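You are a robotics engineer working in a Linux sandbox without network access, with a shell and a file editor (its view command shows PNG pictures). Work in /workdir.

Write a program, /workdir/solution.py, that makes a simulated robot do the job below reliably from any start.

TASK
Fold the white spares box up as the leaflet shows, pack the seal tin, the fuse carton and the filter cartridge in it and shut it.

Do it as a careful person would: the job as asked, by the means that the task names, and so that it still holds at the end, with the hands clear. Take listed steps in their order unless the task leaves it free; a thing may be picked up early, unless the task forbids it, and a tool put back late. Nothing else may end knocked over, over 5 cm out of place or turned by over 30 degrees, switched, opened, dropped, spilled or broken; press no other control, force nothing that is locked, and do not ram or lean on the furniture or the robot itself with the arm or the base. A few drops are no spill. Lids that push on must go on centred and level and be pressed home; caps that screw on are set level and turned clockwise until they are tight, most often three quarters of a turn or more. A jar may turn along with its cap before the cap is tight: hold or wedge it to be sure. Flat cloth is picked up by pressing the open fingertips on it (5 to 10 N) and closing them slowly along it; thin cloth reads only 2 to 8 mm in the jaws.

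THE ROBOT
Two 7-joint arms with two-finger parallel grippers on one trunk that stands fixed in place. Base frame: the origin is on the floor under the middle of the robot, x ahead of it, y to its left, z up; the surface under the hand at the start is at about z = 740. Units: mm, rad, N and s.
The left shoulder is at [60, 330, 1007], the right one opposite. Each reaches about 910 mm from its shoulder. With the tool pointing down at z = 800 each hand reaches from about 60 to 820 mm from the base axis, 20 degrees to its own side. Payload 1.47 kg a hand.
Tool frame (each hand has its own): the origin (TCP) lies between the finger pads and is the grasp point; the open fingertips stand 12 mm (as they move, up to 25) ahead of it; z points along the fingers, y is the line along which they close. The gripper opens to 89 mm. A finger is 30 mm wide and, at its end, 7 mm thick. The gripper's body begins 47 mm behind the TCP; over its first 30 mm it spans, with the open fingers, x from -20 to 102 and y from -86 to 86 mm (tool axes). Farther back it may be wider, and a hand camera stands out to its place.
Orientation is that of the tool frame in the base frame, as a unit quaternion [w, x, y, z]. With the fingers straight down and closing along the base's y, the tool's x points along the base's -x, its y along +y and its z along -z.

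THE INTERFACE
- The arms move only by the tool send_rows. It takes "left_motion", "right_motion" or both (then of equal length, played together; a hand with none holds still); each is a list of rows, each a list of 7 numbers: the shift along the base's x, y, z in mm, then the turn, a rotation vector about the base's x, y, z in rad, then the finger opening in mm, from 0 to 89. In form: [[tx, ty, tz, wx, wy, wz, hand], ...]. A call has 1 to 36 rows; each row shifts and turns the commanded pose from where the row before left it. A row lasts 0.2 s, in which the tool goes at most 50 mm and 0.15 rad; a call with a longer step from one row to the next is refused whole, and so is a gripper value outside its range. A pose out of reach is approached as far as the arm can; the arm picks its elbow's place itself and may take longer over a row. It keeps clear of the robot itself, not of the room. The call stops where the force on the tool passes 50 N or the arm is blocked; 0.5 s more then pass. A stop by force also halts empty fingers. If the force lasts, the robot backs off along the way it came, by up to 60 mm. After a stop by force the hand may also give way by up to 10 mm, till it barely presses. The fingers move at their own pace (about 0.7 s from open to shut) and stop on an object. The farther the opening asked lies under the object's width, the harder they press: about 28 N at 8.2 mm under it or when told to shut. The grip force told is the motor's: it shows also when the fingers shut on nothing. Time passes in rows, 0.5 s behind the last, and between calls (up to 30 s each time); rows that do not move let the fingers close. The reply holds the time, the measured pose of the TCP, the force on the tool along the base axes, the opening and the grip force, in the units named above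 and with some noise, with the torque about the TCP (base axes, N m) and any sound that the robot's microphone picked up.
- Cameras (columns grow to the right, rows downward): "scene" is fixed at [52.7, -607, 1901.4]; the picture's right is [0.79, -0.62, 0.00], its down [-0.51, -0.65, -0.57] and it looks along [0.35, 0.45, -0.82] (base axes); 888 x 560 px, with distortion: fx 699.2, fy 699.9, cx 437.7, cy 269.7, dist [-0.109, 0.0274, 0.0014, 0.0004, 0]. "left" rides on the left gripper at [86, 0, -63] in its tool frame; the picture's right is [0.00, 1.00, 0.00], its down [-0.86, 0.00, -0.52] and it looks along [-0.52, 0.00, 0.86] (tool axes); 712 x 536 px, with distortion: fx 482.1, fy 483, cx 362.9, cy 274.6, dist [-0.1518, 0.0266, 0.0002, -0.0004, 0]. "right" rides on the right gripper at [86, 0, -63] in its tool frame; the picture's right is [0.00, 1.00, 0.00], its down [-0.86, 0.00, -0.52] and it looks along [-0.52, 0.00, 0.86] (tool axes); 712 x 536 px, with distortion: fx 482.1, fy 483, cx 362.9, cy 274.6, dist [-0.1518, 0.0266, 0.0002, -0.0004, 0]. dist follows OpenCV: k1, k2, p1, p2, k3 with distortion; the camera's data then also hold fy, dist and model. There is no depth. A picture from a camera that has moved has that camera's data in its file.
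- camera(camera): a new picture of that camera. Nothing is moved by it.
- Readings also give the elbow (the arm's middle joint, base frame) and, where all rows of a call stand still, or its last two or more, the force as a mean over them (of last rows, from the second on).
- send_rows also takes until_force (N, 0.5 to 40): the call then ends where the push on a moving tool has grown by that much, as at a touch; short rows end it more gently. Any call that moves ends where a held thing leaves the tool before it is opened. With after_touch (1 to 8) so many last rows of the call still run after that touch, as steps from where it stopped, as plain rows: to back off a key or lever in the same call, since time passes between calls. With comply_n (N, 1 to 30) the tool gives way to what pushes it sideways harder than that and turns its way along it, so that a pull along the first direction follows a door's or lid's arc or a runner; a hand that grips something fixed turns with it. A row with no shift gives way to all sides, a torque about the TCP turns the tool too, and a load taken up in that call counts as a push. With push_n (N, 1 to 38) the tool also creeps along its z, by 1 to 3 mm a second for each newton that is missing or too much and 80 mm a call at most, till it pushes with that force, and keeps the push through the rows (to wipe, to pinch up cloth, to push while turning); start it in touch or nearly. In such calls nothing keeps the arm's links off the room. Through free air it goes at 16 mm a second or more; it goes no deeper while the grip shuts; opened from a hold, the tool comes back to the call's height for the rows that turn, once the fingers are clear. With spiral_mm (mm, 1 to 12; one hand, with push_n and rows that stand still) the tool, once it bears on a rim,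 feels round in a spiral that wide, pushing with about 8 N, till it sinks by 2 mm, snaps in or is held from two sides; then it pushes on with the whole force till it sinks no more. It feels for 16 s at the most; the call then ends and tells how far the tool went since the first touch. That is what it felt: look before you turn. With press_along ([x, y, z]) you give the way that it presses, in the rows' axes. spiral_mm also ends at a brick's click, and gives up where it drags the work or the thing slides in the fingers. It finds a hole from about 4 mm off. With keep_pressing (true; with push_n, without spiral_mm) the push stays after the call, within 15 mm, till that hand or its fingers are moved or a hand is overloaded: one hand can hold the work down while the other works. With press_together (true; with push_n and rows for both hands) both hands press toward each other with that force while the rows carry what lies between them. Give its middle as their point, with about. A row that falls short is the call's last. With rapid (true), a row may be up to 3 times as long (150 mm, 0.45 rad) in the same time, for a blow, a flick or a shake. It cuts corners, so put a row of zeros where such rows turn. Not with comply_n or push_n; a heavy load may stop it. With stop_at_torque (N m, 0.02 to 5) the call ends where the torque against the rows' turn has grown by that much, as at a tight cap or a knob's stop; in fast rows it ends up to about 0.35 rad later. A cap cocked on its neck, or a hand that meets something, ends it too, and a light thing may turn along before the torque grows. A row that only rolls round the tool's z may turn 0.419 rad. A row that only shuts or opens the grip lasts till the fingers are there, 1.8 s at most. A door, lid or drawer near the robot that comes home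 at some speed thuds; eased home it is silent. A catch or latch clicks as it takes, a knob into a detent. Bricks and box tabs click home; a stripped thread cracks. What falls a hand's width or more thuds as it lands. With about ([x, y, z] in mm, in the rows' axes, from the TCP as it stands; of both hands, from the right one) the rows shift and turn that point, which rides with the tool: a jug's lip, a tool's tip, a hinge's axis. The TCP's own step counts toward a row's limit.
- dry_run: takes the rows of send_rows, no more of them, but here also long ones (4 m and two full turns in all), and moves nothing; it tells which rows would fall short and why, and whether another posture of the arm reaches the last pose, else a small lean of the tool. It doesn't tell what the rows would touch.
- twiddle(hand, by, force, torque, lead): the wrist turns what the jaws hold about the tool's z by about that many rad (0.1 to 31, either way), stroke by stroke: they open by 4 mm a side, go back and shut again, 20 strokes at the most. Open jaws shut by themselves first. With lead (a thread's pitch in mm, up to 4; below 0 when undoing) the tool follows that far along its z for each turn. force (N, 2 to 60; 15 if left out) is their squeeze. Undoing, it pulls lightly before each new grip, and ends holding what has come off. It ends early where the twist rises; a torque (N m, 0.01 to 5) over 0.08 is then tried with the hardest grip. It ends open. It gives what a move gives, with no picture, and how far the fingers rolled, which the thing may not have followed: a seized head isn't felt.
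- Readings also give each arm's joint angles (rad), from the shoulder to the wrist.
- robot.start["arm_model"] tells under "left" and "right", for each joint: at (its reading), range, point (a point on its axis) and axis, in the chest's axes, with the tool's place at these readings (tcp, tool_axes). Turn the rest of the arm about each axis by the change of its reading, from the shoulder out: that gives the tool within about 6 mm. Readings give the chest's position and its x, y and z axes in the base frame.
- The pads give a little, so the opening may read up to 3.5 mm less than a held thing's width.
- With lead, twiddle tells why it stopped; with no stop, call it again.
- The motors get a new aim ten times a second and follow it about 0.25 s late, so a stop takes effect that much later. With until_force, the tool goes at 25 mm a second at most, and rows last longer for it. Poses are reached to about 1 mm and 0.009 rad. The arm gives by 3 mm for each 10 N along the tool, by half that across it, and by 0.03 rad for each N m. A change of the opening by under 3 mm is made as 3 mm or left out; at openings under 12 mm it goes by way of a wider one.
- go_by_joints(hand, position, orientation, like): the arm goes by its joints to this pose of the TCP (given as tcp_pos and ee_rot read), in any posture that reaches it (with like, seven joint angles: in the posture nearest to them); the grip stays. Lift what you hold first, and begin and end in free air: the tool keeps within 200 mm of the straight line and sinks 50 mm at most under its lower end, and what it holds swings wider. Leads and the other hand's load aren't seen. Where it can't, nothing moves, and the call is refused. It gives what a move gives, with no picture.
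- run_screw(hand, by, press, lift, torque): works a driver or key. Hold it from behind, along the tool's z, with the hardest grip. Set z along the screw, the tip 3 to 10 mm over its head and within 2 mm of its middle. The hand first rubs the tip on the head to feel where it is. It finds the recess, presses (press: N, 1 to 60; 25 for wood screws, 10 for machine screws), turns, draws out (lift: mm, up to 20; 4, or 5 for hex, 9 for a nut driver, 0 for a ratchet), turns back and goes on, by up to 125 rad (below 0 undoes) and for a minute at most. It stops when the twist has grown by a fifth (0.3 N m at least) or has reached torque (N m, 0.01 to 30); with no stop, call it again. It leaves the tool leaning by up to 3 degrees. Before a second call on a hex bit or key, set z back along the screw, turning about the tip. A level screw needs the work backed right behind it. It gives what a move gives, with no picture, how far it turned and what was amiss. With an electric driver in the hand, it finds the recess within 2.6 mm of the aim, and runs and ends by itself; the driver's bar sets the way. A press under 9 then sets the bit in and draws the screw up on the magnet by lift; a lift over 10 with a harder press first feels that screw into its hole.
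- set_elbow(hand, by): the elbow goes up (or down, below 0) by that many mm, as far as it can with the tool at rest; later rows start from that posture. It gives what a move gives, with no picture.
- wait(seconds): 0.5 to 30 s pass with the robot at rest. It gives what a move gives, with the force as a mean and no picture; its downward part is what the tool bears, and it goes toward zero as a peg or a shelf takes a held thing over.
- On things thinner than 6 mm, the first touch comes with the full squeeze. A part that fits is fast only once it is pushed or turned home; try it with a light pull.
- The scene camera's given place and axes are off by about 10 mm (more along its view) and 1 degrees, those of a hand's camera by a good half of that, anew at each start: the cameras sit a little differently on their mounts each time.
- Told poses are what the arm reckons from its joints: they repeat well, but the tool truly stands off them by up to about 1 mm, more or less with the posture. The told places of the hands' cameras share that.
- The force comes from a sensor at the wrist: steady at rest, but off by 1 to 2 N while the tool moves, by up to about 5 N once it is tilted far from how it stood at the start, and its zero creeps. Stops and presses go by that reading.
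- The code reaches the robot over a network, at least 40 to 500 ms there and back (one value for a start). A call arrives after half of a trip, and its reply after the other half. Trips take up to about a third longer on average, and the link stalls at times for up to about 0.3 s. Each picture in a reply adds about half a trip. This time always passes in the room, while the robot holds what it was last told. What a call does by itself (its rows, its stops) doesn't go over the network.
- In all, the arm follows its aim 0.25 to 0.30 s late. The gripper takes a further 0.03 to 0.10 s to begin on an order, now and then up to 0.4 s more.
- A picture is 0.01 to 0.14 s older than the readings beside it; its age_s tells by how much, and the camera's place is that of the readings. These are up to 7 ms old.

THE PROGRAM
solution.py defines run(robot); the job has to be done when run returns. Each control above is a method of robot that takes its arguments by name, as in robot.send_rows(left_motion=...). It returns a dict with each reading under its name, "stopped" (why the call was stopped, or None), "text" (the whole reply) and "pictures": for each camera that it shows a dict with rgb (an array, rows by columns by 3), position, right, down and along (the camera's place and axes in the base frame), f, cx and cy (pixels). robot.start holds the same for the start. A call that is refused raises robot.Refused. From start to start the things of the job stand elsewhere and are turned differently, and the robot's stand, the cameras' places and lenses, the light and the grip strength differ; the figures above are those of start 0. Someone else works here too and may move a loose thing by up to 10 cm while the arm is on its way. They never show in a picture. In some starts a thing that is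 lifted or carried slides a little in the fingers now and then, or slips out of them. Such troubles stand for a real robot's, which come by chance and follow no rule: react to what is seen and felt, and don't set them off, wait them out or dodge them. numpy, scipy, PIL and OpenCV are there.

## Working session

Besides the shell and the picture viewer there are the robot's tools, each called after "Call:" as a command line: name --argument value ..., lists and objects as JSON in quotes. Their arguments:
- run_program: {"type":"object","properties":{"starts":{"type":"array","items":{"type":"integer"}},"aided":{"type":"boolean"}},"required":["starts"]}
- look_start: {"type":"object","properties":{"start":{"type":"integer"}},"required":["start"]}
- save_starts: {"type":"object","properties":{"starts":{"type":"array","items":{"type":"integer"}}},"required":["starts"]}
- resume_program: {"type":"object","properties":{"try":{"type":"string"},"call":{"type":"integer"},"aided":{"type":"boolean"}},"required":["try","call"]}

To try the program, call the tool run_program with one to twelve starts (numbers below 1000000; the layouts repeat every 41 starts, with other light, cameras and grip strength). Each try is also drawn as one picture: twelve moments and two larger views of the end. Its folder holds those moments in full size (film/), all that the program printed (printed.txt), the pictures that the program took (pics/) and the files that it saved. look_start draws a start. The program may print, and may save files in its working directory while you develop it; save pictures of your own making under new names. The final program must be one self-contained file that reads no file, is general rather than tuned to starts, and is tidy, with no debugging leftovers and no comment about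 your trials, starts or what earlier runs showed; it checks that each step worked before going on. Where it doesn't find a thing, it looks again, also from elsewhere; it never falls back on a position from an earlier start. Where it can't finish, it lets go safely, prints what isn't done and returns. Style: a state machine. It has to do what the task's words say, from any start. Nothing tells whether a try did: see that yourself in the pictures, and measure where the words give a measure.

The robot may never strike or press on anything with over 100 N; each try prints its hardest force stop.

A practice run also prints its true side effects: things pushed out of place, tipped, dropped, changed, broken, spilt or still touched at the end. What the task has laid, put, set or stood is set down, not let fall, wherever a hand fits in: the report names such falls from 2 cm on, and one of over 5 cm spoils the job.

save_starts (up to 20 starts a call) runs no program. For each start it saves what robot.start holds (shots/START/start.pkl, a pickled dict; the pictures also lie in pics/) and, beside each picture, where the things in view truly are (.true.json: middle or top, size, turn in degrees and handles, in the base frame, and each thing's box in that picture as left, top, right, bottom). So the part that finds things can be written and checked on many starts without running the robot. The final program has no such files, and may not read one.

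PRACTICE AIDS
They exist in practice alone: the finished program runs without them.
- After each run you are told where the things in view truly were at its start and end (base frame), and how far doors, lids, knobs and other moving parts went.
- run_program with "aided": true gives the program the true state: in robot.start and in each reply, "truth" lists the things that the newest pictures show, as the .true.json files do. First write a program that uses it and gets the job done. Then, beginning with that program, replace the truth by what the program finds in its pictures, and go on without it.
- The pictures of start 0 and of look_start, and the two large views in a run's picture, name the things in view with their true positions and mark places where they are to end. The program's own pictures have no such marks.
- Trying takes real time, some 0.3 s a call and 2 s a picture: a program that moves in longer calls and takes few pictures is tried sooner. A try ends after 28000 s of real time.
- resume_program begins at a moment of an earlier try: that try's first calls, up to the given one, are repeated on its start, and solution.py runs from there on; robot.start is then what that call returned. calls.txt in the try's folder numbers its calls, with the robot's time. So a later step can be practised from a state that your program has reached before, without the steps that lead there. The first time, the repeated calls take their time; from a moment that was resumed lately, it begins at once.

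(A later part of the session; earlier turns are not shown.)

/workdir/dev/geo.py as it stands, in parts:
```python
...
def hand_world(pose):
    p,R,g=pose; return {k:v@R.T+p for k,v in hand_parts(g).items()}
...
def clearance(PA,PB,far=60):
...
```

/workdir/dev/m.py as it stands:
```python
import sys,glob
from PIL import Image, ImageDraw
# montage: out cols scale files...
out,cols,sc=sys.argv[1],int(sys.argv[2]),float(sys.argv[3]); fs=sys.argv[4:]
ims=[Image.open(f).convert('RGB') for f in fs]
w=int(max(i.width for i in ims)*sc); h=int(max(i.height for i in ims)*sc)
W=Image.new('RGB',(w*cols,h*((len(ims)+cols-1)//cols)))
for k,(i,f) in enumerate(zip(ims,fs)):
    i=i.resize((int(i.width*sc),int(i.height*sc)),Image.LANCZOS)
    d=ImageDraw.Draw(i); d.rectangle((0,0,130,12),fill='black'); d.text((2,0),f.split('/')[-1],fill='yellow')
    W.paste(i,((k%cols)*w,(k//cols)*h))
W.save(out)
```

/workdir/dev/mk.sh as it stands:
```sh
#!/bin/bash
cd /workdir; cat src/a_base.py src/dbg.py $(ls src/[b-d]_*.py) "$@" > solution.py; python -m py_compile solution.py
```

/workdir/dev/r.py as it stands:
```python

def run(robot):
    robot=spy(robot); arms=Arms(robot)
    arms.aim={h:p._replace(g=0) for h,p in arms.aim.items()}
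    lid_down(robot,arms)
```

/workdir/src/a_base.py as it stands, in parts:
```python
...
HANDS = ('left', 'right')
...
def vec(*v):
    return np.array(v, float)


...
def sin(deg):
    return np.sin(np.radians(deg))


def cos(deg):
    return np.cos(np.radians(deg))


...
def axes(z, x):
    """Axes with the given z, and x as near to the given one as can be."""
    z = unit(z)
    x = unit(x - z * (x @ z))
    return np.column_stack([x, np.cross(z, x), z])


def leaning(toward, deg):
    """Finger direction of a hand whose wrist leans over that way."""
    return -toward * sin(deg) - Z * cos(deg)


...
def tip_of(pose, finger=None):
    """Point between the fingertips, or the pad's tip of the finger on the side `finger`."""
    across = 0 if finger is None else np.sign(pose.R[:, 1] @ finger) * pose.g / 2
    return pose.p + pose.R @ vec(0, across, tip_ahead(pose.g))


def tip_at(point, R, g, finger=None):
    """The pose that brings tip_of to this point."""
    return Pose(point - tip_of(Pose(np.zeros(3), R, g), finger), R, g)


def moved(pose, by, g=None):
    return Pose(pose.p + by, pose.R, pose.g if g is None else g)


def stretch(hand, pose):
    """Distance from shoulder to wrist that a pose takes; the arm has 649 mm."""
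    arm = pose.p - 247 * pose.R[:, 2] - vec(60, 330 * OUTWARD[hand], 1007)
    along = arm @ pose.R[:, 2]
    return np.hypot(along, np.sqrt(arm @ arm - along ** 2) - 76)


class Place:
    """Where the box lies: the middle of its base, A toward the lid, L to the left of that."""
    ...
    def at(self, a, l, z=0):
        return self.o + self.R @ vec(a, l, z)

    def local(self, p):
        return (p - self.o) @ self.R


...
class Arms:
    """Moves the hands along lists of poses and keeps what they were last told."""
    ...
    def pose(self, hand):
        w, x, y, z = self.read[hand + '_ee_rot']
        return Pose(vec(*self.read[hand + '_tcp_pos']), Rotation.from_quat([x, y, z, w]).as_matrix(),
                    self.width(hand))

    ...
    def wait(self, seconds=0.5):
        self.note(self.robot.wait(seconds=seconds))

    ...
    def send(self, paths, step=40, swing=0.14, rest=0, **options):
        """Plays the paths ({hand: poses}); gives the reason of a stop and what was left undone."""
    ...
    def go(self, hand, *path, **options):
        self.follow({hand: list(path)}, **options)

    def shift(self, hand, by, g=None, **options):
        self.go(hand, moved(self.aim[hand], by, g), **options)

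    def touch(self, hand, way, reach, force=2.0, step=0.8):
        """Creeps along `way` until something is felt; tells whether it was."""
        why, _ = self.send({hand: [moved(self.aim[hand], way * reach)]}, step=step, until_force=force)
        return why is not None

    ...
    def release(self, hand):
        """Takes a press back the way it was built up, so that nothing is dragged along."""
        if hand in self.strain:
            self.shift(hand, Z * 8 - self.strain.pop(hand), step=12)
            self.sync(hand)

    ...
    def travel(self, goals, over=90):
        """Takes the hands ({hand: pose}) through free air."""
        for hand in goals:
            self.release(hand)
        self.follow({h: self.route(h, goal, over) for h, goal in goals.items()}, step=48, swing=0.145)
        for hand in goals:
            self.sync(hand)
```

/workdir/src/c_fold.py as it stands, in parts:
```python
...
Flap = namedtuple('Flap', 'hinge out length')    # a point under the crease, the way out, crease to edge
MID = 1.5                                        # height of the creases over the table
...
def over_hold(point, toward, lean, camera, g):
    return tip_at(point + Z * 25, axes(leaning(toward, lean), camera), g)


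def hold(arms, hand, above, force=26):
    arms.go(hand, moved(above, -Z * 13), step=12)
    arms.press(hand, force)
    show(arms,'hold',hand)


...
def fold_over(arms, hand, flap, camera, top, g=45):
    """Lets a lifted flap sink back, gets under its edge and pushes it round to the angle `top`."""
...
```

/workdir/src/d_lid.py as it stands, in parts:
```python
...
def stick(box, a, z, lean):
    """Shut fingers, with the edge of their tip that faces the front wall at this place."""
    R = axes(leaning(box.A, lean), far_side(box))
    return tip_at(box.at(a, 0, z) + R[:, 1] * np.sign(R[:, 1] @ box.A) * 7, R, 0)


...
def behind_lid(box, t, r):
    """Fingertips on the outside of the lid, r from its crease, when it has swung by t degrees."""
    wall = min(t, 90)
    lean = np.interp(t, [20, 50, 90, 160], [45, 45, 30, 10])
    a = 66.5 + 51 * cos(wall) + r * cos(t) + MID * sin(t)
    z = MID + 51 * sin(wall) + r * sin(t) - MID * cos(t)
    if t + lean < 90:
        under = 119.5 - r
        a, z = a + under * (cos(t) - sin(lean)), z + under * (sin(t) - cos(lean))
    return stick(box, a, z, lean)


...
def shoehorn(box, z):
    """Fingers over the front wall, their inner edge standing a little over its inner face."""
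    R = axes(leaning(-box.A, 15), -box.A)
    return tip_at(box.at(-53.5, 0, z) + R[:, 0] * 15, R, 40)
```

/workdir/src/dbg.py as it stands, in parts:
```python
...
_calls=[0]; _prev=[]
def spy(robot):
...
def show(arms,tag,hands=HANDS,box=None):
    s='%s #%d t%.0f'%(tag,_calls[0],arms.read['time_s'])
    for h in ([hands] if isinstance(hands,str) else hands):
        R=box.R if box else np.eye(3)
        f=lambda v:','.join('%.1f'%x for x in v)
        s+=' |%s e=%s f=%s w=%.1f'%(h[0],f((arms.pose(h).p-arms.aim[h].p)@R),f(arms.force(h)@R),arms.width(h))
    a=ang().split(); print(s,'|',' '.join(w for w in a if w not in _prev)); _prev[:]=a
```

View /workdir/start0/pics/000_scene.png

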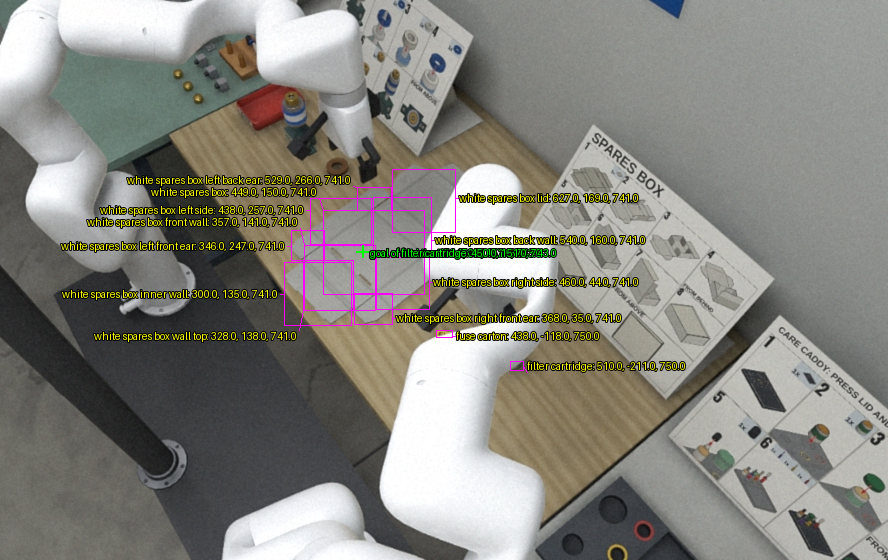

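```bash
cd /workdir; python dev/m.py tmp/m.png 2 1 runs/036_start0/pics/280_scene.png runs/036_start0/pics/286_right.png runs/035_start0/pics/288_right.png runs/035_start0/pics/291_right.png; ls tmp; ls runs/036_start0/film
```

```text
a.png
b.png
h0.png
h1.png
h2.png
h3.png
h4.png
h5.png
h6.png
h7.png
h8.png
layouts.png
leaf.png
m.png
r009.png
r012.png
r014.png
rect000.png
rect003.png
rect006.png
scenes0.png
scenes12.png
scenes18.png
scenes24.png
scenes6.png
00_453s.png
01_453s.png
02_453s.png
03_453s.png
04_453s.png
05_453s.png
06_468s.png
07_468s.png
08_468s.png
09_468s.png
10_478s.png
11_478s.png
```

View /workdir/tmp/m.png

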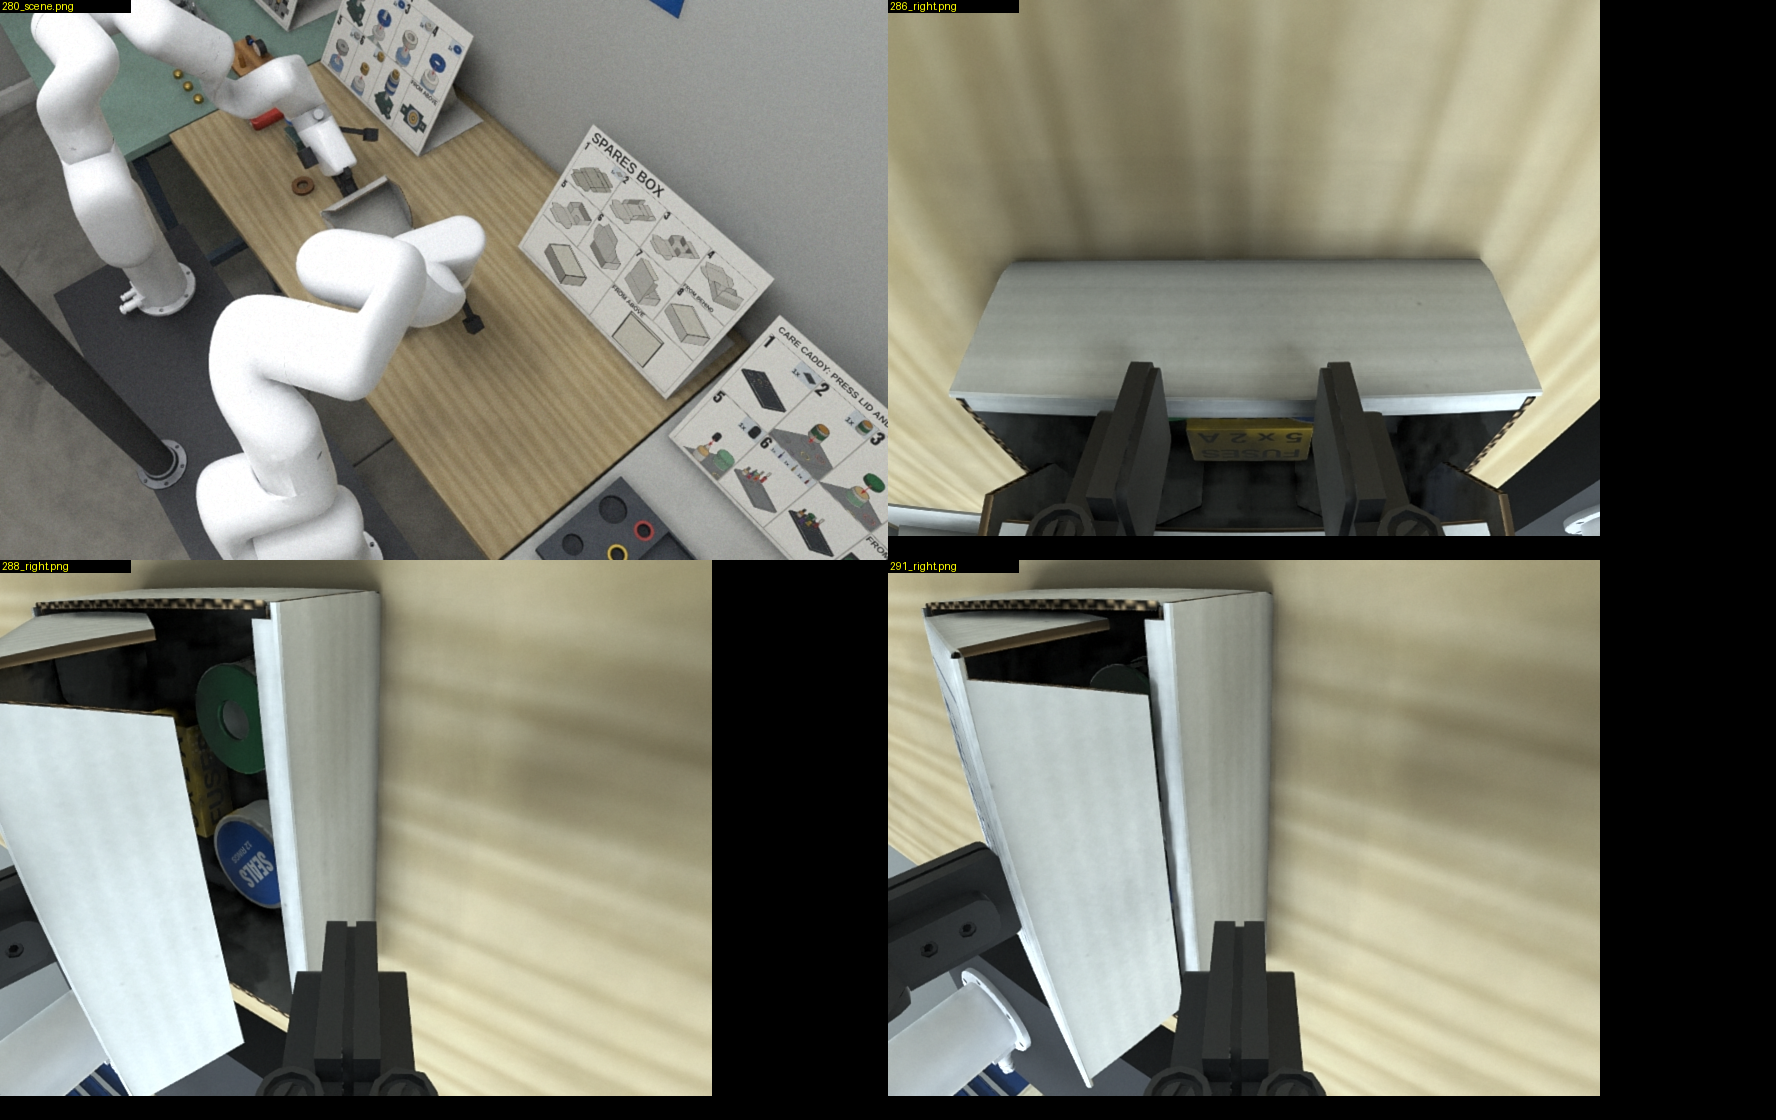

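```bash
cd /workdir; cat dev/lib.py | head -30; cat > tmp/t1.py <<'E'
exec(open('dev/geo.py').read())
exec(open('src/a_base.py').read()); exec(open('src/c_fold.py').read()); exec(open('src/d_lid.py').read())
box=Place(451,20,90)
def bl(t,r,lean):
    a=66.5+r*cos(t)+MID*sin(t); z=MID+51+r*sin(t)-MID*cos(t)
    return stick(box,a,z,lean)
sh=shoehorn(box,57)
for lean in(15,30,35,40):
  for r in (70,80,100):
    print(lean,r,[clearance(hand_world(bl(t,r,lean)),hand_world(sh)) for t in (130,148,160,170)], round(stretch('left',bl(160,r,lean))))
E
python tmp/t1.py
```

```text
import time, json, pickle
import numpy as np
import cv2
from scipy.spatial.transform import Rotation as Rot, Slerp

def q2R(q): return Rot.from_quat([q[1],q[2],q[3],q[0]]).as_matrix()
def R2q(R):
    x,y,z,w=Rot.from_matrix(R).as_quat(); return [w,x,y,z]
def rot(axis,deg):
    a=np.array(axis,float); return Rot.from_rotvec(a/np.linalg.norm(a)*np.radians(deg)).as_matrix()
X,Y,Z=np.eye(3)
DOWN=np.array([[-1,0,0],[0,1,0],[0,0,-1.]])
V=lambda *a: np.array(a,float)

class Bot:
    def __init__(s,robot):
        s.r=robot; s.last=robot.start; s.n=0
        s.cmd={}; s.grip={}
        for h in ('left','right'):
            s.sync(h); s.grip[h]=min(89,max(0,s.last[h+'_width']))
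    def pose(s,h): return np.array(s.last[h+'_tcp_pos'],float),q2R(s.last[h+'_ee_rot'])
    def sync(s,h): s.cmd[h]=s.pose(h)
    def force(s,h): return np.array(s.last[h+'_wrist_force'],float)
    def take(s,r):
        s.last={**s.last,**r}; s.n+=1
        return r
    def cam(s,c):
        r=s.r.camera(camera=c); s.n+=1
        if 'truth' in r: s.last['truth']=r['truth']
        return r['pictures'][c]
15 70 [(34.4, 'link+', 'bbox'), (18.3, 'link+', 'bbox'), (14.2, 'body', 'bbox'), (14.0, 'body', 'bbox')] 384
15 80 [(30.1, 'link+', 'bbox'), (9.3, 'link+', 'bbox'), (4.2, 'body', 'bbox'), (4.1, 'body', 'bbox')] 389
15 100 [(21.7, 'link+', 'bbox'), (0.0, 'link+', 'bbox'), (0.0, 'link+', 'bbox'), (0.0, 'link+', 'bbox')] 401
30 70 [(53.8, 'link+', 'bbox'), (36.6, 'link+', 'bbox'), (32.4, 'link+', 'bbox'), (34.5, 'body', 'bbox')] 352
30 80 [(49.6, 'link+', 'bbox'), (28.7, 'link+', 'bbox'), (22.4, 'link+', 'bbox'), (24.7, 'body', 'bbox')] 356
30 100 [(41.2, 'link+', 'bbox'), (15.0, 'link+', 'bbox'), (2.6, 'link+', 'bbox'), (5.9, 'body', 'bbox')] 365
35 70 [(60, None, None), (43.1, 'link+', 'bbox'), (38.3, 'link+', 'bbox'), (40.7, 'link+', 'bbox')] 344
35 80 [(56.0, 'link+', 'bbox'), (35.1, 'link+', 'bbox'), (28.3, 'link+', 'bbox'), (31.6, 'link+', 'bbox')] 348
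35 100 [(47.6, 'link+', 'bbox'), (21.4, 'link+', 'bbox'), (8.4, 'link+', 'bbox'), (12.5, 'body', 'bbox')] 356
40 70 [(60, None, None), (49.6, 'link+', 'bbox'), (44.6, 'link+', 'bbox'), (46.1, 'link+', 'bbox')] 337
40 80 [(60, None, None), (41.6, 'link+', 'bbox'), (34.6, 'link+', 'bbox'), (37.0, 'link+', 'bbox')] 341
40 100 [(48.4, 'finger+', 'bbox'), (27.7, 'link+', 'bbox'), (14.8, 'link+', 'bbox'), (19.3, 'body', 'bbox')] 348
```

```bash
cd /workdir; sed -i 's/\[45, 45, 30, 10\]/[45, 45, 35, 32]/' src/d_lid.py; cat >> dev/e7.py <<'E'
def lid_down(robot,arms):
    box=Place(451,20,90)
    arms.go('left',*(behind_lid(box,t,100) for t in (90,75,60,45)),step=20)
    arms.shift('right',0*Z,32,rest=1); arms.shift('right',Z*40)
    above=shoehorn(box,57+22)
    arms.travel({'right':above}); hold(arms,'right',above,20)
    print(box.local(tip_of(arms.pose('right'))-arms.pose('right').R[:,0]*15))
    R=lambda t:np.interp(t,[80,130],[98,78])
    for w in ([60,75,90],[100,110,120,130],[140,148]):
        arms.go('left',*(behind_lid(box,t,R(t)) for t in w),step=14)
        show(arms,'lid%d'%w[-1],HANDS,box)
    print('MARK',_calls[0])
    for w in ([153],[157],[161],[165],[169]):
        why,_=arms.send({'left':[behind_lid(box,t,R(t)) for t in w]},step=4,until_force=9)
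        show(arms,'lid%d %s'%(w[-1],why),HANDS,box)
        if why: robot.camera(camera='right'); return
    robot.camera(camera='right')
    arms.release('right'); arms.shift('right',-box.A*50+Z*10)
    show(arms,'off',HANDS,box); print('MARK',_calls[0])
    for w in ([173],[177],[180],[183],[186],[189]):
        why,_=arms.send({'left':[behind_lid(box,t,R(t)) for t in w]},step=4,until_force=9)
        show(arms,'lid%d %s'%(w[-1],why),'left',box)
        if why: break
    robot.camera(camera='right')
    arms.shift('left',Z*50,step=6)
    show(arms,'off','left',box)
    arms.wait(3); robot.camera(camera='scene')
    show(arms,'off','left',box)
E
dev/mk.sh dev/e7.py dev/r.py
```

```text
(no output)
```

Call:
resume_program --try "034_start0" --call 215 --aided true

```text
start 0: the program ran to its end; ended at 501 s after 29 calls; force stops 0; side effects: spares box lid is still touched; picture: runs/037_start0/film.png
truly, at the start (base frame, mm): white spares box middle [449.0, 150.0, 741.0], turned -84.0 degrees; seal tin middle [550.0, -46.0, 750.0], turned 47.0 degrees; white spares box inside top [450.0, 151.0, 743.0], turned -84.0 degrees; fuse carton middle [438.0, -118.0, 750.0], turned -50.0 degrees; filter cartridge middle [510.0, -211.0, 750.0], turned -146.0 degrees; white spares box front wall middle [357.0, 141.0, 741.0], turned to -0.0 degrees (shut 90.0, open 0.0); white spares box left side middle [438.0, 257.0, 741.0], turned to -0.0 degrees (shut 90.0, open 0.0); white spares box back wall middle [540.0, 160.0, 741.0], turned to -0.0 degrees (shut 90.0, open 0.0); white spares box wall top middle [328.0, 138.0, 741.0], turned to -0.0 degrees (shut 90.0, open 0.0); white spares box right side middle [460.0, 44.0, 741.0], turned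 to -0.0 degrees (shut 90.0, open 0.0); white spares box left front ear middle [346.0, 247.0, 741.0], turned to -0.0 degrees (shut 90.0, open 0.0); white spares box inner wall middle [300.0, 135.0, 741.0], turned to -0.0 degrees (shut 90.0, open 0.0); white spares box right front ear middle [368.0, 35.0, 741.0], turned to -0.0 degrees (shut 90.0, open 0.0); white spares box left back ear middle [529.0, 266.0, 741.0], turned to 0.0 degrees (shut 90.0, open 0.0); white spares box right back ear middle [551.0, 53.0, 741.0], turned to 0.0 degrees (shut 90.0, open 0.0); white spares box lid middle [627.0, 169.0, 741.0], turned to -0.0 degrees (shut 90.0, open 0.0)
truly, at the end (base frame, mm): white spares box middle [453.0, 19.0, 741.0], turned 0.0 degrees; seal tin middle [421.0, 6.0, 753.0], turned 137.0 degrees; fuse carton middle [453.0, 52.0, 753.0], turned 0.0 degrees; filter cartridge middle [488.0, 5.0, 753.0], turned -55.0 degrees; white spares box lid middle [453.0, 39.0, 824.0], turned to 65.2 degrees (shut 90.0, open 0.0); white spares box lid flap middle [453.0, -23.0, 837.0], turned to 93.1 degrees (shut 90.0, open 0.0); white spares box wall top middle [454.0, -44.0, 793.0], turned to 85.0 degrees (shut 90.0, open 0.0); white spares box left lid wing middle [376.0, 26.0, 810.0], turned to 90.6 degrees (shut 90.0, open 0.0); white spares box right lid wing middle [530.0, 27.0, 810.0], turned to 90.5 degrees (shut 90.0, open 0.0); white spares box front wall middle [454.0, -47.0, 767.0], turned to 89.5 degrees (shut 90.0, open 0.0); white spares box inner wall middle [454.0, -40.0, 768.0], turned to 94.1 degrees (shut 90.0, open 0.0); white spares box right front ear middle [506.0, -44.0, 767.0], turned to 89.6 degrees (shut 90.0, open 0.0); white spares box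 back wall middle [453.0, 89.0, 767.0], turned to 83.5 degrees (shut 90.0, open 0.0); white spares box left back ear middle [400.0, 83.0, 767.0], turned to 89.2 degrees (shut 90.0, open 0.0); white spares box right back ear middle [506.0, 83.0, 767.0], turned to 89.2 degrees (shut 90.0, open 0.0); white spares box left side middle [372.0, 19.0, 767.0], turned to 89.6 degrees (shut 90.0, open 0.0)
truly, parts that move: white spares box front wall turns from 90 (shut) to 0 (open) degrees: -0 at the start, -0 to 90.5 on the way, 89.5 at the end; white spares box left side turns from 90 (shut) to 0 (open) degrees: -0 at the start, -0 to 89.6 on the way, 89.6 at the end; white spares box back wall turns from 90 (shut) to 0 (open) degrees: -0 at the start, -0 to 90.5 on the way, 83.5 at the end; white spares box wall top turns from 90 (shut) to 0 (open) degrees: -0 at the start, -0 to 85.9 on the way, 85 at the end; white spares box right side turns from 90 (shut) to 0 (open) degrees: -0 at the start, -0 to 89.6 on the way, 89.6 at the end; white spares box left front ear turns from 90 (shut) to 0 (open) degrees: -0 at the start, -0 to -0 on the way, -0 at the end; white spares box inner wall turns from 90 (shut) to 0 (open) degrees: -0 at the start, -0 to 94.6 on the way, 94.1 at the end; white spares box right front ear turns from 90 (shut) to 0 (open) degrees: -0 at the start, -0 to 90.9 on the way, 89.6 at the end
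hold #7 t468 |r e=0.0,0.0,0.0 f=0.5,-0.8,17.5 w=41.0 | BW=44 FW=90 IW=94 LS=89 lid=5 LF=93 RBE=86 RFE=90 RLW=90 RS=89 WT=85 @451,20,90
[-53.25959459  -0.8929663   57.2830452 ]
lid90 #8 t470 |l e=0.2,0.2,-0.4 f=-0.2,-0.7,0.8 w=0.0 |r e=0.1,0.0,-0.1 f=-0.8,0.6,19.2 w=41.0 | BW=83 LBE=89 lid=10
lid130 #9 t473 |l e=0.0,0.0,-0.0 f=0.2,-1.4,1.8 w=0.0 |r e=0.1,0.0,-0.1 f=-1.3,0.9,20.0 w=41.0 | BW=90 LBE=90 lid=38 RBE=90
lid148 #10 t474 |l e=0.5,0.4,0.1 f=0.9,-0.4,2.2 w=0.0 |r e=0.0,0.0,-0.1 f=-1.4,0.9,19.8 w=41.0 | LS=89 lid=57
MARK 10
lid153 None #11 t475 |l e=0.7,0.1,-0.1 f=1.8,-0.2,2.8 w=0.0 |r e=-0.2,-0.0,-0.1 f=-1.7,0.9,19.9 w=41.0 | lid=63 LF=102
lid157 None #12 t477 |l e=0.4,0.2,0.5 f=0.6,-0.8,3.0 w=0.0 |r e=-0.1,-0.0,-0.1 f=-1.5,0.8,19.8 w=41.0 | lid=67 LF=107
lid161 None #13 t478 |l e=0.5,0.3,0.6 f=0.4,-0.4,2.8 w=0.0 |r e=-0.1,-0.0,-0.1 f=-1.3,0.8,20.0 w=41.0 | lid=72
lid165 None #14 t479 |l e=0.7,0.1,0.6 f=0.5,-1.0,2.6 w=0.0 |r e=-0.1,-0.0,-0.1 f=-1.6,0.8,19.6 w=41.0 | lid=76 LF=108
lid169 None #15 t481 |l e=0.8,0.2,0.9 f=1.9,0.3,4.8 w=0.0 |r e=-0.3,-0.0,-0.1 f=-1.6,0.6,19.7 w=41.0 | lid=80 LF=113
   STOP 17 stopped in row 2 (right hand): the held thing left the tool; the commanded pose is now the
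off #19 t485 |l e=0.4,0.2,1.7 f=-0.3,0.1,1.9 w=0.0 |r e=3.2,-0.2,2.6 f=0.1,-0.1,0.2 w=40.2 | LLW=91 lid=81 LF=97 RS=89 @453,19,90
MARK 19
lid173 None #20 t486 |l e=0.4,-0.2,1.8 f=-1.0,-0.4,1.6 w=0.0 | lid=85 LF=94
lid177 None #21 t488 |l e=0.8,-0.2,1.9 f=-1.8,-0.8,2.7 w=0.0 | lid=89 LF=93
lid180 None #22 t489 |l e=0.8,-0.2,2.4 f=-1.2,-0.2,3.1 w=0.0 | LS=90 lid=92 RS=90
lid183 None #23 t490 |l e=0.7,-0.3,5.5 f=1.4,1.8,9.5 w=0.0 | lid=93
lid186 None #24 t492 |l e=0.5,-0.4,8.9 f=1.6,4.6,15.4 w=0.0 | 
lid189 stopped in row 2 (left hand): the force on the tool changed by as much as was asked; the commanded pose now lies on the row's line, as far along as the tool got #25 t493 |l e=1.9,-0.8,0.2 f=-0.5,0.8,4.7 w=0.0 | 
off #27 t496 |l e=1.4,-0.2,-1.4 f=-0.8,-0.6,0.6 w=0.0 | BW=84 lid=65 RBE=89
off #29 t500 |l e=1.3,-0.1,-1.7 f=-1.0,-0.7,0.6 w=0.0 |
```

```bash
cd /workdir; cat runs/037_start0/calls.txt | tail -34 | cut -c1-150; grep -h -E "^(over|free|ear|earfree|straight|sunk)" runs/022_start0/printed.txt runs/031_start0/printed.txt | cut -c1-160 | head -60
```

```text
211 448.2 s send_rows
212 449.9 s send_rows
213 451.3 s send_rows
214 452.6 s send_rows
215 453.0 s camera
216 456.0 s send_rows
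217 457.6 s send_rows
218 458.6 s send_rows
219 462.3 s send_rows
220 463.7 s send_rows
221 465.9 s send_rows
222 467.5 s send_rows
223 470.1 s send_rows
224 472.6 s send_rows
225 474.0 s send_rows
226 475.3 s send_rows
227 476.6 s send_rows
228 478.0 s send_rows
229 479.3 s send_rows
230 480.6 s send_rows
231 480.9 s camera
232 482.7 s send_rows
233 483.9 s send_rows
234 485.2 s send_rows
235 486.5 s send_rows
236 487.8 s send_rows
237 489.1 s send_rows
238 490.4 s send_rows
239 491.7 s send_rows
240 493.3 s send_rows
241 493.6 s camera
242 496.5 s send_rows
243 500.3 s wait
244 500.6 s camera
sunk #11 t27 |r e=-0.0,1.1,0.3 f=-0.1,-0.3,0.1 w=44.1 | RS=16
over #13 t34 |r e=1.1,-4.5,5.2 f=-3.8,-11.1,8.9 w=14.4 | RBE=-21 RFE=-21 RS=144
free #14 t36 |r e=-0.5,0.0,0.3 f=0.1,0.2,0.0 w=44.9 | RBE=-8 RFE=-8 RS=77
sunk #25 t58 |l e=0.0,0.1,0.3 f=0.3,-0.6,0.0 w=44.9 | LS=18
over #27 t65 |l e=-0.4,5.1,4.7 f=-5.7,10.5,11.8 w=14.8 | LBE=-26 LFE=-26 LS=147
free #28 t67 |l e=-0.6,0.8,0.2 f=0.5,-0.4,0.0 w=44.9 | LBE=-11 LFE=-11 LS=79
ear0 #32 t76 |l e=-0.5,0.9,0.1 f=0.2,0.5,-0.1 w=29.2 | LFE=42 LS=80
ear #33 t80 |l e=-0.7,0.6,-0.1 f=0.2,-0.7,0.6 w=32.0 | LFE=156 LS=70
earfree #34 t82 |l e=-0.9,1.5,-0.2 f=0.1,-0.7,-0.2 w=50.7 | LFE=84 LS=68
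ear0 #37 t88 |l e=0.5,-1.2,0.2 f=1.7,0.1,-0.2 w=28.9 | LBE=45 LFE=83 LS=78
ear #38 t92 |l e=-0.4,-1.4,-0.3 f=0.7,-0.7,0.5 w=32.8 | LBE=154 LS=71
earfree #39 t94 |l e=0.2,-1.2,0.2 f=0.4,-0.4,0.2 w=51.1 | LBE=80 LS=66 @451,153,6
straight #40 t97 |l e=0.4,-1.2,0.5 f=0.4,-0.4,0.1 w=30.0 | LS=79
ear0 #49 t114 |r e=-0.3,0.6,0.8 f=-0.8,-0.2,-0.2 w=28.9 | RFE=44 @450,151,6
ear #50 t117 |r e=0.5,0.6,0.8 f=-0.4,-0.1,0.5 w=32.0 | RFE=155 RS=70
earfree #51 t120 |r e=0.2,0.8,0.5 f=0.0,0.1,0.0 w=50.3 | RFE=80 RS=65 @449,151,6
ear0 #54 t126 |r e=-0.6,0.5,-0.2 f=0.6,-0.5,-0.4 w=28.5 | RBE=46 RFE=79 RS=76
ear #55 t130 |r e=-0.1,1.1,-0.6 f=-0.5,0.5,0.2 w=32.8 | RBE=153 RS=69
earfree #56 t132 |r e=0.5,0.3,-1.0 f=0.2,-0.3,-0.2 w=50.3 | RBE=83 RS=65 @450,150,6
straight #57 t136 |r e=0.4,0.5,-0.3 f=0.1,-0.2,0.0 w=30.4 | RBE=82 RS=78
sunk #47 t350 |l e=0.1,-0.8,-0.3 f=-0.2,-0.9,-0.1 w=44.5 | LLW=16
over #49 t358 |l e=-1.0,0.1,1.1 f=-4.3,-1.1,6.1 w=14.0 | LLW=172
free #50 t360 |l e=0.5,-0.0,-0.0 f=-0.1,-0.8,-0.4 w=44.9 | LLW=91
sunk #57 t374 |l e=0.0,-0.1,0.1 f=-0.1,-1.1,0.1 w=44.9 | RLW=20
over #59 t381 |l e=1.2,-0.2,1.6 f=1.9,-1.3,4.1 w=14.0 | RLW=172
free #60 t383 |l e=-0.3,0.3,-0.2 f=-0.4,-0.9,-0.3 w=44.9 | RLW=91
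sunk #68 t399 |l e=1.1,-0.4,0.1 f=0.0,-0.8,0.2 w=44.5 | LF=19
over #70 t406 |l e=1.5,4.9,4.2 f=-3.2,7.1,12.0 w=14.4 | LF=172
free #71 t408 |l e=1.1,0.9,-0.1 f=0.2,-0.9,0.3 w=45.2 | LF=93
```

```bash
cd /workdir; cat runs/031_start0/printed.txt | cut -c1-150 | tail -22; sed -n '170,190p' runs/031_start0/calls.txt
```

```text
fuse carton [34.2 -0.2 13. ]
filter cartridge [-14.4 -35.5  13. ]
MARK 30
pinch #33 t319 |r e=-0.1,-1.1,0.3 f=0.2,-0.2,0.4 w=9.8 | IW=92 LS=91 RFE=90 @447,151,7
turned #34 t326 |r e=0.1,-0.7,0.6 f=0.0,0.3,0.3 w=9.8 | @449,20,90
MARK 37
hold #41 t339 |r e=0.0,0.0,0.0 f=-1.4,0.9,23.0 w=57.3 | WT=87 @450,21,90
edge r38.8 z0.8 #45 t345 |l e=-4.4,-0.0,-0.8 f=-10.6,0.2,6.6 w=46.8 | RS=91
lifted #46 t348 |l e=-4.5,0.4,-1.2 f=-11.7,0.4,5.7 w=46.8 | LLW=42 @451,21,90
sunk #47 t350 |l e=0.1,-0.8,-0.3 f=-0.2,-0.9,-0.1 w=44.5 | LLW=16
over #49 t358 |l e=-1.0,0.1,1.1 f=-4.3,-1.1,6.1 w=14.0 | LLW=172
free #50 t360 |l e=0.5,-0.0,-0.0 f=-0.1,-0.8,-0.4 w=44.9 | LLW=91
edge r37.2 z0.7 #55 t369 |l e=6.3,0.6,3.0 f=9.4,0.5,-0.3 w=46.8 | RLW=5
lifted #56 t372 |l e=4.9,0.5,3.4 f=6.5,0.2,2.2 w=46.4 | RLW=48
sunk #57 t374 |l e=0.0,-0.1,0.1 f=-0.1,-1.1,0.1 w=44.9 | RLW=20
over #59 t381 |l e=1.2,-0.2,1.6 f=1.9,-1.3,4.1 w=14.0 | RLW=172
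free #60 t383 |l e=-0.3,0.3,-0.2 f=-0.4,-0.9,-0.3 w=44.9 | RLW=91
edge r37.8 z1.0 #66 t394 |l e=1.2,5.7,0.0 f=0.4,9.3,0.2 w=46.4 | @451,20,90
lifted #67 t397 |l e=1.7,5.4,1.6 f=-3.2,9.0,5.5 w=46.4 | LF=46 @451,19,90
sunk #68 t399 |l e=1.1,-0.4,0.1 f=0.0,-0.8,0.2 w=44.5 | LF=19
over #70 t406 |l e=1.5,4.9,4.2 f=-3.2,7.1,12.0 w=14.4 | LF=172
free #71 t408 |l e=1.1,0.9,-0.1 f=0.2,-0.9,0.3 w=45.2 | LF=93
170 366.9 s send_rows
171 368.9 s send_rows
172 371.8 s send_rows
173 373.9 s send_rows
174 377.7 s send_rows
175 380.8 s send_rows
176 383.1 s send_rows
177 383.3 s camera
178 387.4 s send_rows
179 388.7 s send_rows
180 390.6 s send_rows
181 392.5 s send_rows
182 393.8 s send_rows
183 396.7 s send_rows
184 398.6 s send_rows
185 402.5 s send_rows
186 405.8 s send_rows
187 408.2 s send_rows
188 408.4 s camera
```

```bash
cd /workdir; cat > src/d_lid.py <<'E'


# ---------------------------------------------------------------- the lid

def on_front_wall(box, z, g):
    return tip_at(box.at(-62.5, 0, z), axes(-Z, -box.L), g)


def pinch_front(arms, hand, box):
    arms.go(hand, on_front_wall(box, 31, 32), step=12)
    arms.go(hand, on_front_wall(box, 31, 0), rest=3)
    show(arms,'pinch',hand,box)


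def unpinch(arms, hand):
    arms.shift(hand, 0 * Z, 32, rest=1)
    arms.shift(hand, Z * 40, step=20)


def far_side(box):
    return box.L * np.sign(box.L[0])


def on_tuck(box, t, g, back=0):
    """The fingers round the tuck, when lid and back wall have swung up together by t degrees."""
    R = axes(leaning(box.A, np.interp(t, [0, 75], [10, -18])), far_side(box))
    crease = box.at(66.5 + 170.5 * cos(t), 0, MID + 170.5 * sin(t))
    return tip_at(crease - R[:, 2] * (14 + back), R, 3)._replace(g=g)


def stick(box, a, z, lean, g=0):
    """The leading edge of the finger that faces the front wall, at this place."""
    R = axes(leaning(box.A, lean), far_side(box))
    return tip_at(box.at(a, 0, z) + R[:, 1] * np.sign(R[:, 1] @ box.A) * 7, R, g, -box.A)


def behind_lid(box, t, r, g=0):
    """A fingertip on the outside of the lid, r from its crease, when it has swung by t degrees."""
    wall = min(t, 90)
    lean = np.interp(t, [50, 90], [45, 35])
    a = 66.5 + 51 * cos(wall) + r * cos(t) + MID * sin(t)
    z = MID + 51 * sin(wall) + r * sin(t) - MID * cos(t)
    if t + lean < 90:
        under = 119.5 - r
        a, z = a + under * (cos(t) - sin(lean)), z + under * (sin(t) - cos(lean))
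    return stick(box, a, z, lean, g)


def astride_lid(box, t):
    """One finger on the lid, the other one backing the back wall."""
    return behind_lid(box, t, 62.3 / sin(max(t, 145) - 90), 70)


def shoehorn(box, a, z):
    """Upright fingers before the front wall, with the edge of their tips at this place."""
    return tip_at(box.at(a - 15, 0, z), axes(-Z, -box.A), 40)
E
cat >> dev/e7.py <<'E'
def lid_all(robot,arms):
    box=Place(451,19.5,90); cam=far_side(box); flap=Flap(box.at(237,0),box.A,42)
    fold_over(arms,'left',flap,cam,110)
    arms.go('left',on_tuck(box,0,30,8),on_tuck(box,0,30),step=8)
    arms.go('left',on_tuck(box,0,0),rest=3)
    show(arms,'tuck held',HANDS,box)
    above=over_hold(box.at(-58.5,0,57),-box.A,35,-box.L,0)
    arms.travel({'right':above}); hold(arms,'right',above,22)
    for w in ([10,20,30],[40,50,60],[70,80],[65,50,40]):
        arms.go('left',*(on_tuck(box,t,0) for t in w),step=16)
        show(arms,'swing%d'%w[-1],HANDS,box)
    arms.go('left',on_tuck(box,38,50),rest=2)
    show(arms,'open',HANDS,box)
    arms.go('left',on_tuck(box,38,50,60),step=20)
    show(arms,'free',HANDS,box); robot.camera(camera='scene')
    arms.go('left',stick(box,275,150,30),stick(box,262,70,45),stick(box,235,55,45),behind_lid(box,24,102),step=20)
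    show(arms,'under',HANDS,box)
    arms.go('left',*(behind_lid(box,t,100) for t in (35,45,60,75,90)),step=16)
    show(arms,'lid90',HANDS,box)
    arms.go('left',behind_lid(box,95,90,25),behind_lid(box,100,80,50),*(astride_lid(box,t) for t in (110,120,130,140)),step=12)
    show(arms,'lid140',HANDS,box); robot.camera(camera='scene')
    arms.release('right'); arms.shift('right',-box.A*60+Z*10)
    arms.go('left',*(astride_lid(box,t) for t in (148,155)),step=8)
    show(arms,'lid155',HANDS,box); print('MARK',_calls[0])
    lid_tuck(robot,arms)
def lid_tuck(robot,arms):
    box=Place(451,19.5,90)
    arms.travel({'right':shoehorn(box,-125,70)},over=70)
    robot.camera(camera='right');robot.camera(camera='left')
    for w in ([(-90,70)],[(-82,70)],[(-77,66)],[(-73,62)],[(-66,57)],[(-60,57)],[(-52,57)]):
        arms.go('right',*(shoehorn(box,*p) for p in w),step=5 if w[0][0]>-90 else 15)
        show(arms,'push%s'%(w[-1],),HANDS,box)
    robot.camera(camera='right')
    for t in (160,165):
        why,_=arms.send({'left':[astride_lid(box,t)]},step=4,until_force=12)
        show(arms,'lid%d %s'%(t,why),HANDS,box)
    arms.shift('right',-box.A*40+Z*5,step=10)
    show(arms,'off',HANDS,box); print('MARK',_calls[0])
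    arms.shift('left',Z*30+box.A*10,step=10); arms.wait(1)
    show(arms,'left off',HANDS,box); robot.camera(camera='scene')
    arms.travel({'left':stick(box,-40,110,10),'right':shoehorn(box,-200,120)},over=110)
    arms.touch('left',-Z,62,force=16,step=4)
    show(arms,'pressed z%.1f'%box.local(tip_of(arms.pose('left')))[2],'left',box)
    arms.shift('left',Z*60,step=10)
    show(arms,'off','left',box)
    arms.wait(10); robot.camera(camera='scene'); robot.camera(camera='left')
    show(arms,'off','left',box)
E
cat > dev/r.py <<'E'

def run(robot):
    robot=spy(robot); arms=Arms(robot)
    arms.aim['left']=arms.aim['left']._replace(g=45); arms.aim['right']=arms.aim['right']._replace(g=56)
    arms.strain={'right':vec(0,0,-15)}
    lid_all(robot,arms)
E
dev/mk.sh dev/e7.py dev/r.py
cat > tmp/t1.py <<'E'
exec(open('dev/geo.py').read())
exec(open('src/a_base.py').read()); exec(open('src/c_fold.py').read()); exec(open('src/d_lid.py').read())
box=Place(451,20,90)
H=moved(over_hold(box.at(-58.5,0,57),-box.A,35,-box.L,0),-Z*25)
print([clearance(hand_world(on_tuck(box,t,0)),hand_world(H)) for t in (60,70,80)])
print([clearance(hand_world(astride_lid(box,t)),hand_world(H)) for t in (110,130,140)])
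print([clearance(hand_world(astride_lid(box,t)),hand_world(shoehorn(box,-52,57))) for t in (155,160,165)])
for t in (110,130,140,148,155,160,165): print(t,box.local(tip_of(astride_lid(box,t),box.A)).round(1),box.local(tip_of(astride_lid(box,t),-box.A)).round(1))
E
python tmp/t1.py
```

```text
[(60, None, None), (60, None, None), (60, None, None)]
[(60, None, None), (60, None, None), (60, None, None)]
[(26.2, 'link+', 'bbox'), (26.0, 'link+', 'bbox'), (26.1, 'link+', 'bbox')]
110 [105.    0.   80.3] [ 47.6   0.  120.5]
130 [81.8  0.  67.6] [ 24.5   0.  107.7]
140 [72.3  0.  58.4] [14.9  0.  98.5]
148 [68.1  0.  48.5] [10.7  0.  88.7]
155 [67.9  0.  38.7] [10.6  0.  78.9]
160 [67.8  0.  32.4] [10.4  0.  72.6]
165 [67.7  0.  26.5] [10.3  0.  66.6]
```

```bash
cd /workdir; sed -i 's|62.3 / sin(max(t, 145) - 90)|np.interp(t, [147, 155], [56, 62.3]) / sin(max(t, 142) - 90)|' src/d_lid.py; python tmp/t1.py | tail -7; dev/mk.sh dev/e7.py dev/r.py
```

```text
110 [106.7   0.   75.6] [ 49.3   0.  115.8]
130 [85.   0.  63.7] [ 27.7   0.  103.9]
140 [76.1  0.  55.2] [18.8  0.  95.3]
148 [73.6  0.  45.1] [16.2  0.  85.2]
155 [67.9  0.  38.7] [10.6  0.  78.9]
160 [67.8  0.  32.4] [10.4  0.  72.6]
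165 [67.7  0.  26.5] [10.3  0.  66.6]
```

Call:
resume_program --try "031_start0" --call 183 --aided true

```text
start 0: the program ran to its end; ended at 492 s after 47 calls; force stops 0; side effects: none; picture: runs/038_start0/film.png
truly, at the start (base frame, mm): white spares box middle [449.0, 150.0, 741.0], turned -84.0 degrees; seal tin middle [550.0, -46.0, 750.0], turned 47.0 degrees; white spares box inside top [450.0, 151.0, 743.0], turned -84.0 degrees; fuse carton middle [438.0, -118.0, 750.0], turned -50.0 degrees; filter cartridge middle [510.0, -211.0, 750.0], turned -146.0 degrees; white spares box front wall middle [357.0, 141.0, 741.0], turned to -0.0 degrees (shut 90.0, open 0.0); white spares box left side middle [438.0, 257.0, 741.0], turned to -0.0 degrees (shut 90.0, open 0.0); white spares box back wall middle [540.0, 160.0, 741.0], turned to -0.0 degrees (shut 90.0, open 0.0); white spares box wall top middle [328.0, 138.0, 741.0], turned to -0.0 degrees (shut 90.0, open 0.0); white spares box right side middle [460.0, 44.0, 741.0], turned to -0.0 degrees (shut 90.0, open 0.0); white spares box left front ear middle [346.0, 247.0, 741.0], turned to -0.0 degrees (shut 90.0, open 0.0); white spares box inner wall middle [300.0, 135.0, 741.0], turned to -0.0 degrees (shut 90.0, open 0.0); white spares box right front ear middle [368.0, 35.0, 741.0], turned to -0.0 degrees (shut 90.0, open 0.0); white spares box left back ear middle [529.0, 266.0, 741.0], turned to 0.0 degrees (shut 90.0, open 0.0); white spares box right back ear middle [551.0, 53.0, 741.0], turned to 0.0 degrees (shut 90.0, open 0.0); white spares box lid middle [627.0, 169.0, 741.0], turned to -0.0 degrees (shut 90.0, open 0.0)
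truly, at the end (base frame, mm): white spares box middle [452.0, -10.0, 741.0], turned -1.0 degrees; seal tin middle [419.0, -23.0, 753.0], turned 136.0 degrees; white spares box inside top [452.0, -9.0, 743.0], turned -1.0 degrees; fuse carton middle [452.0, 22.0, 753.0], turned -1.0 degrees; filter cartridge middle [487.0, -25.0, 753.0], turned -56.0 degrees; white spares box wall top middle [451.0, -74.0, 793.0], turned to 87.2 degrees (shut 90.0, open 0.0); white spares box inner wall middle [451.0, -70.0, 768.0], turned to 92.0 degrees (shut 90.0, open 0.0); white spares box front wall middle [451.0, -77.0, 767.0], turned to 89.4 degrees (shut 90.0, open 0.0); white spares box left side middle [371.0, -9.0, 767.0], turned to 91.2 degrees (shut 90.0, open 0.0); white spares box right side middle [533.0, -12.0, 767.0], turned to 91.3 degrees (shut 90.0, open 0.0); white spares box left back ear middle [400.0, 59.0, 766.0], turned to 78.9 degrees (shut 90.0, open 0.0); white spares box right back ear middle [506.0, 56.0, 766.0], turned to 81.6 degrees (shut 90.0, open 0.0); white spares box back wall middle [453.0, 82.0, 741.0], turned to 0.0 degrees (shut 90.0, open 0.0); white spares box lid middle [454.0, 169.0, 741.0], turned to 0.0 degrees (shut 90.0, open 0.0); white spares box left lid wing middle [378.0, 173.0, 760.0], turned to 90.6 degrees (shut 90.0, open 0.0); white spares box lid flap middle [455.0, 240.0, 760.0], turned to 60.7 degrees (shut 90.0, open 0.0)
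truly, parts that move: white spares box front wall turns from 90 (shut) to 0 (open) degrees: -0 at the start, -0 to 90.5 on the way, 89.4 at the end; white spares box left side turns from 90 (shut) to 0 (open) degrees: -0 at the start, -0 to 91.5 on the way, 91.2 at the end; white spares box back wall turns from 90 (shut) to 0 (open) degrees: -0 at the start, -0.2 to 0.1 on the way, 0 at the end; white spares box wall top turns from 90 (shut) to 0 (open) degrees: -0 at the start, -0 to 88 on the way, 87.2 at the end; white spares box right side turns from 90 (shut) to 0 (open) degrees: -0 at the start, -0 to 91.5 on the way, 91.3 at the end; white spares box left front ear turns from 90 (shut) to 0 (open) degrees: -0 at the start, -0 to -0 on the way, -0 at the end; white spares box inner wall turns from 90 (shut) to 0 (open) degrees: -0 at the start, -0 to 92.5 on the way, 92 at the end; white spares box right front ear turns from 90 (shut) to 0 (open) degrees: -0 at the start, -0 to 90 on the way, 89.6 at the end
the held thing left the tool; the commanded pose is now the 
swing30 #11 t423 |l e=-0.2,0.0,0.0 f=-1.0,0.3,0.0 w=30.8 |r e=-0.3,0.4,-15.8 f=1.6,-0.7,3.4 w=0.0 | FW=90 LBE=79 LF=61 @452,-9,89
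swing60 #12 t426 |l e=-0.6,-0.2,-0.4 f=-1.1,0.7,-0.2 w=30.8 |r e=-0.7,0.8,-16.2 f=1.4,-0.2,3.1 w=0.0 | @452,-10,89
swing80 #13 t427 |l e=-0.4,0.2,-0.2 f=-1.0,0.8,-0.4 w=30.8 |r e=-0.8,0.8,-16.6 f=0.9,-0.5,0.7 w=0.0 | FW=89 RLW=91
swing40 #14 t430 |l e=0.2,-0.1,0.3 f=-1.1,0.3,0.3 w=30.8 |r e=-0.8,0.7,-16.6 f=0.3,-0.5,0.6 w=0.0 | LF=61
open #15 t431 |l e=-0.3,0.0,0.1 f=-1.1,0.5,0.0 w=50.3 |r e=-0.8,0.7,-16.6 f=0.3,-0.3,0.7 w=0.0 | 
free #16 t433 |l e=0.1,0.3,-0.1 f=-1.1,0.7,-0.3 w=50.3 |r e=-0.7,0.7,-16.6 f=0.2,-0.3,0.6 w=0.0 | 
under #18 t437 |l e=-0.3,0.3,-0.1 f=-0.9,-1.1,0.4 w=0.0 |r e=-0.8,0.7,-16.6 f=0.4,-0.3,0.3 w=0.0 | RLW=91
lid90 #19 t441 |l e=-0.8,-0.6,0.1 f=-0.6,-1.1,0.3 w=0.0 |r e=-0.8,0.7,-16.6 f=0.1,-0.4,0.3 w=0.0 | 
lid140 #20 t444 |l e=-0.6,0.4,0.2 f=-1.0,-0.8,0.4 w=69.8 |r e=-0.8,0.7,-16.5 f=0.3,-0.3,0.4 w=0.0 | 
lid155 #24 t449 |l e=-0.3,-0.3,-0.4 f=-0.8,-0.7,0.6 w=69.8 |r e=0.5,0.0,0.2 f=0.3,-0.3,0.6 w=0.0 | 
MARK 24
push(-90, 70) #28 t455 |l e=-0.1,-0.1,-0.4 f=-0.9,-0.8,0.7 w=69.8 |r e=0.3,0.2,0.2 f=0.7,-0.4,0.8 w=40.2 | 
push(-82, 70) #29 t456 |l e=-0.2,-0.1,-0.4 f=-0.9,-0.8,0.6 w=69.8 |r e=0.8,0.3,0.1 f=0.3,-0.5,0.7 w=40.2 | 
push(-77, 66) #30 t458 |l e=-0.1,-0.1,-0.4 f=-0.8,-0.7,0.6 w=69.8 |r e=0.6,0.3,-0.1 f=0.5,-0.6,0.8 w=40.2 | 
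push(-73, 62) #31 t459 |l e=-0.1,-0.1,-0.4 f=-0.8,-0.9,0.6 w=69.8 |r e=0.2,-0.1,-0.6 f=0.3,-0.5,1.1 w=40.2 | 
push(-66, 57) #32 t460 |l e=-0.1,-0.1,-0.4 f=-0.8,-0.8,0.6 w=69.8 |r e=0.2,-0.1,0.4 f=0.1,-0.6,0.7 w=40.2 | 
push(-60, 57) #33 t462 |l e=-0.1,-0.1,-0.4 f=-0.8,-0.6,0.6 w=69.8 |r e=0.8,0.0,0.0 f=0.2,-0.5,0.6 w=40.2 | 
push(-52, 57) #34 t463 |l e=-0.1,-0.1,-0.4 f=-0.8,-0.7,0.5 w=69.8 |r e=0.6,0.7,0.4 f=0.1,-0.4,0.7 w=40.2 | 
lid160 None #36 t464 |l e=-0.2,-0.4,-0.4 f=-0.9,-0.7,0.7 w=69.8 |r e=0.2,0.5,0.4 f=0.2,-0.3,0.6 w=40.2 | 
lid165 None #37 t466 |l e=-0.9,-0.1,-0.2 f=-1.0,-0.9,0.6 w=69.8 |r e=0.2,0.5,0.4 f=0.3,-0.4,0.5 w=40.2 | 
off #38 t468 |l e=-0.8,-0.1,-0.3 f=-1.1,-1.0,0.6 w=69.8 |r e=0.1,0.1,0.1 f=0.3,-0.5,0.6 w=40.2 | 
MARK 38
left off #40 t471 |l e=-0.7,0.4,-0.2 f=-1.0,-0.8,0.6 w=69.8 |r e=0.4,0.1,-0.1 f=0.4,-0.6,0.6 w=40.2 | 
pressed z47.0 #43 t478 |l e=0.8,-0.1,0.0 f=-0.9,0.1,0.6 w=0.0 | 
off #44 t480 |l e=0.6,0.2,-0.5 f=-1.1,0.3,0.4 w=0.0 | 
off #47 t491 |l e=0.5,0.3,-0.6 f=-1.1,0.3,0.4 w=0.0 | LF=61
```

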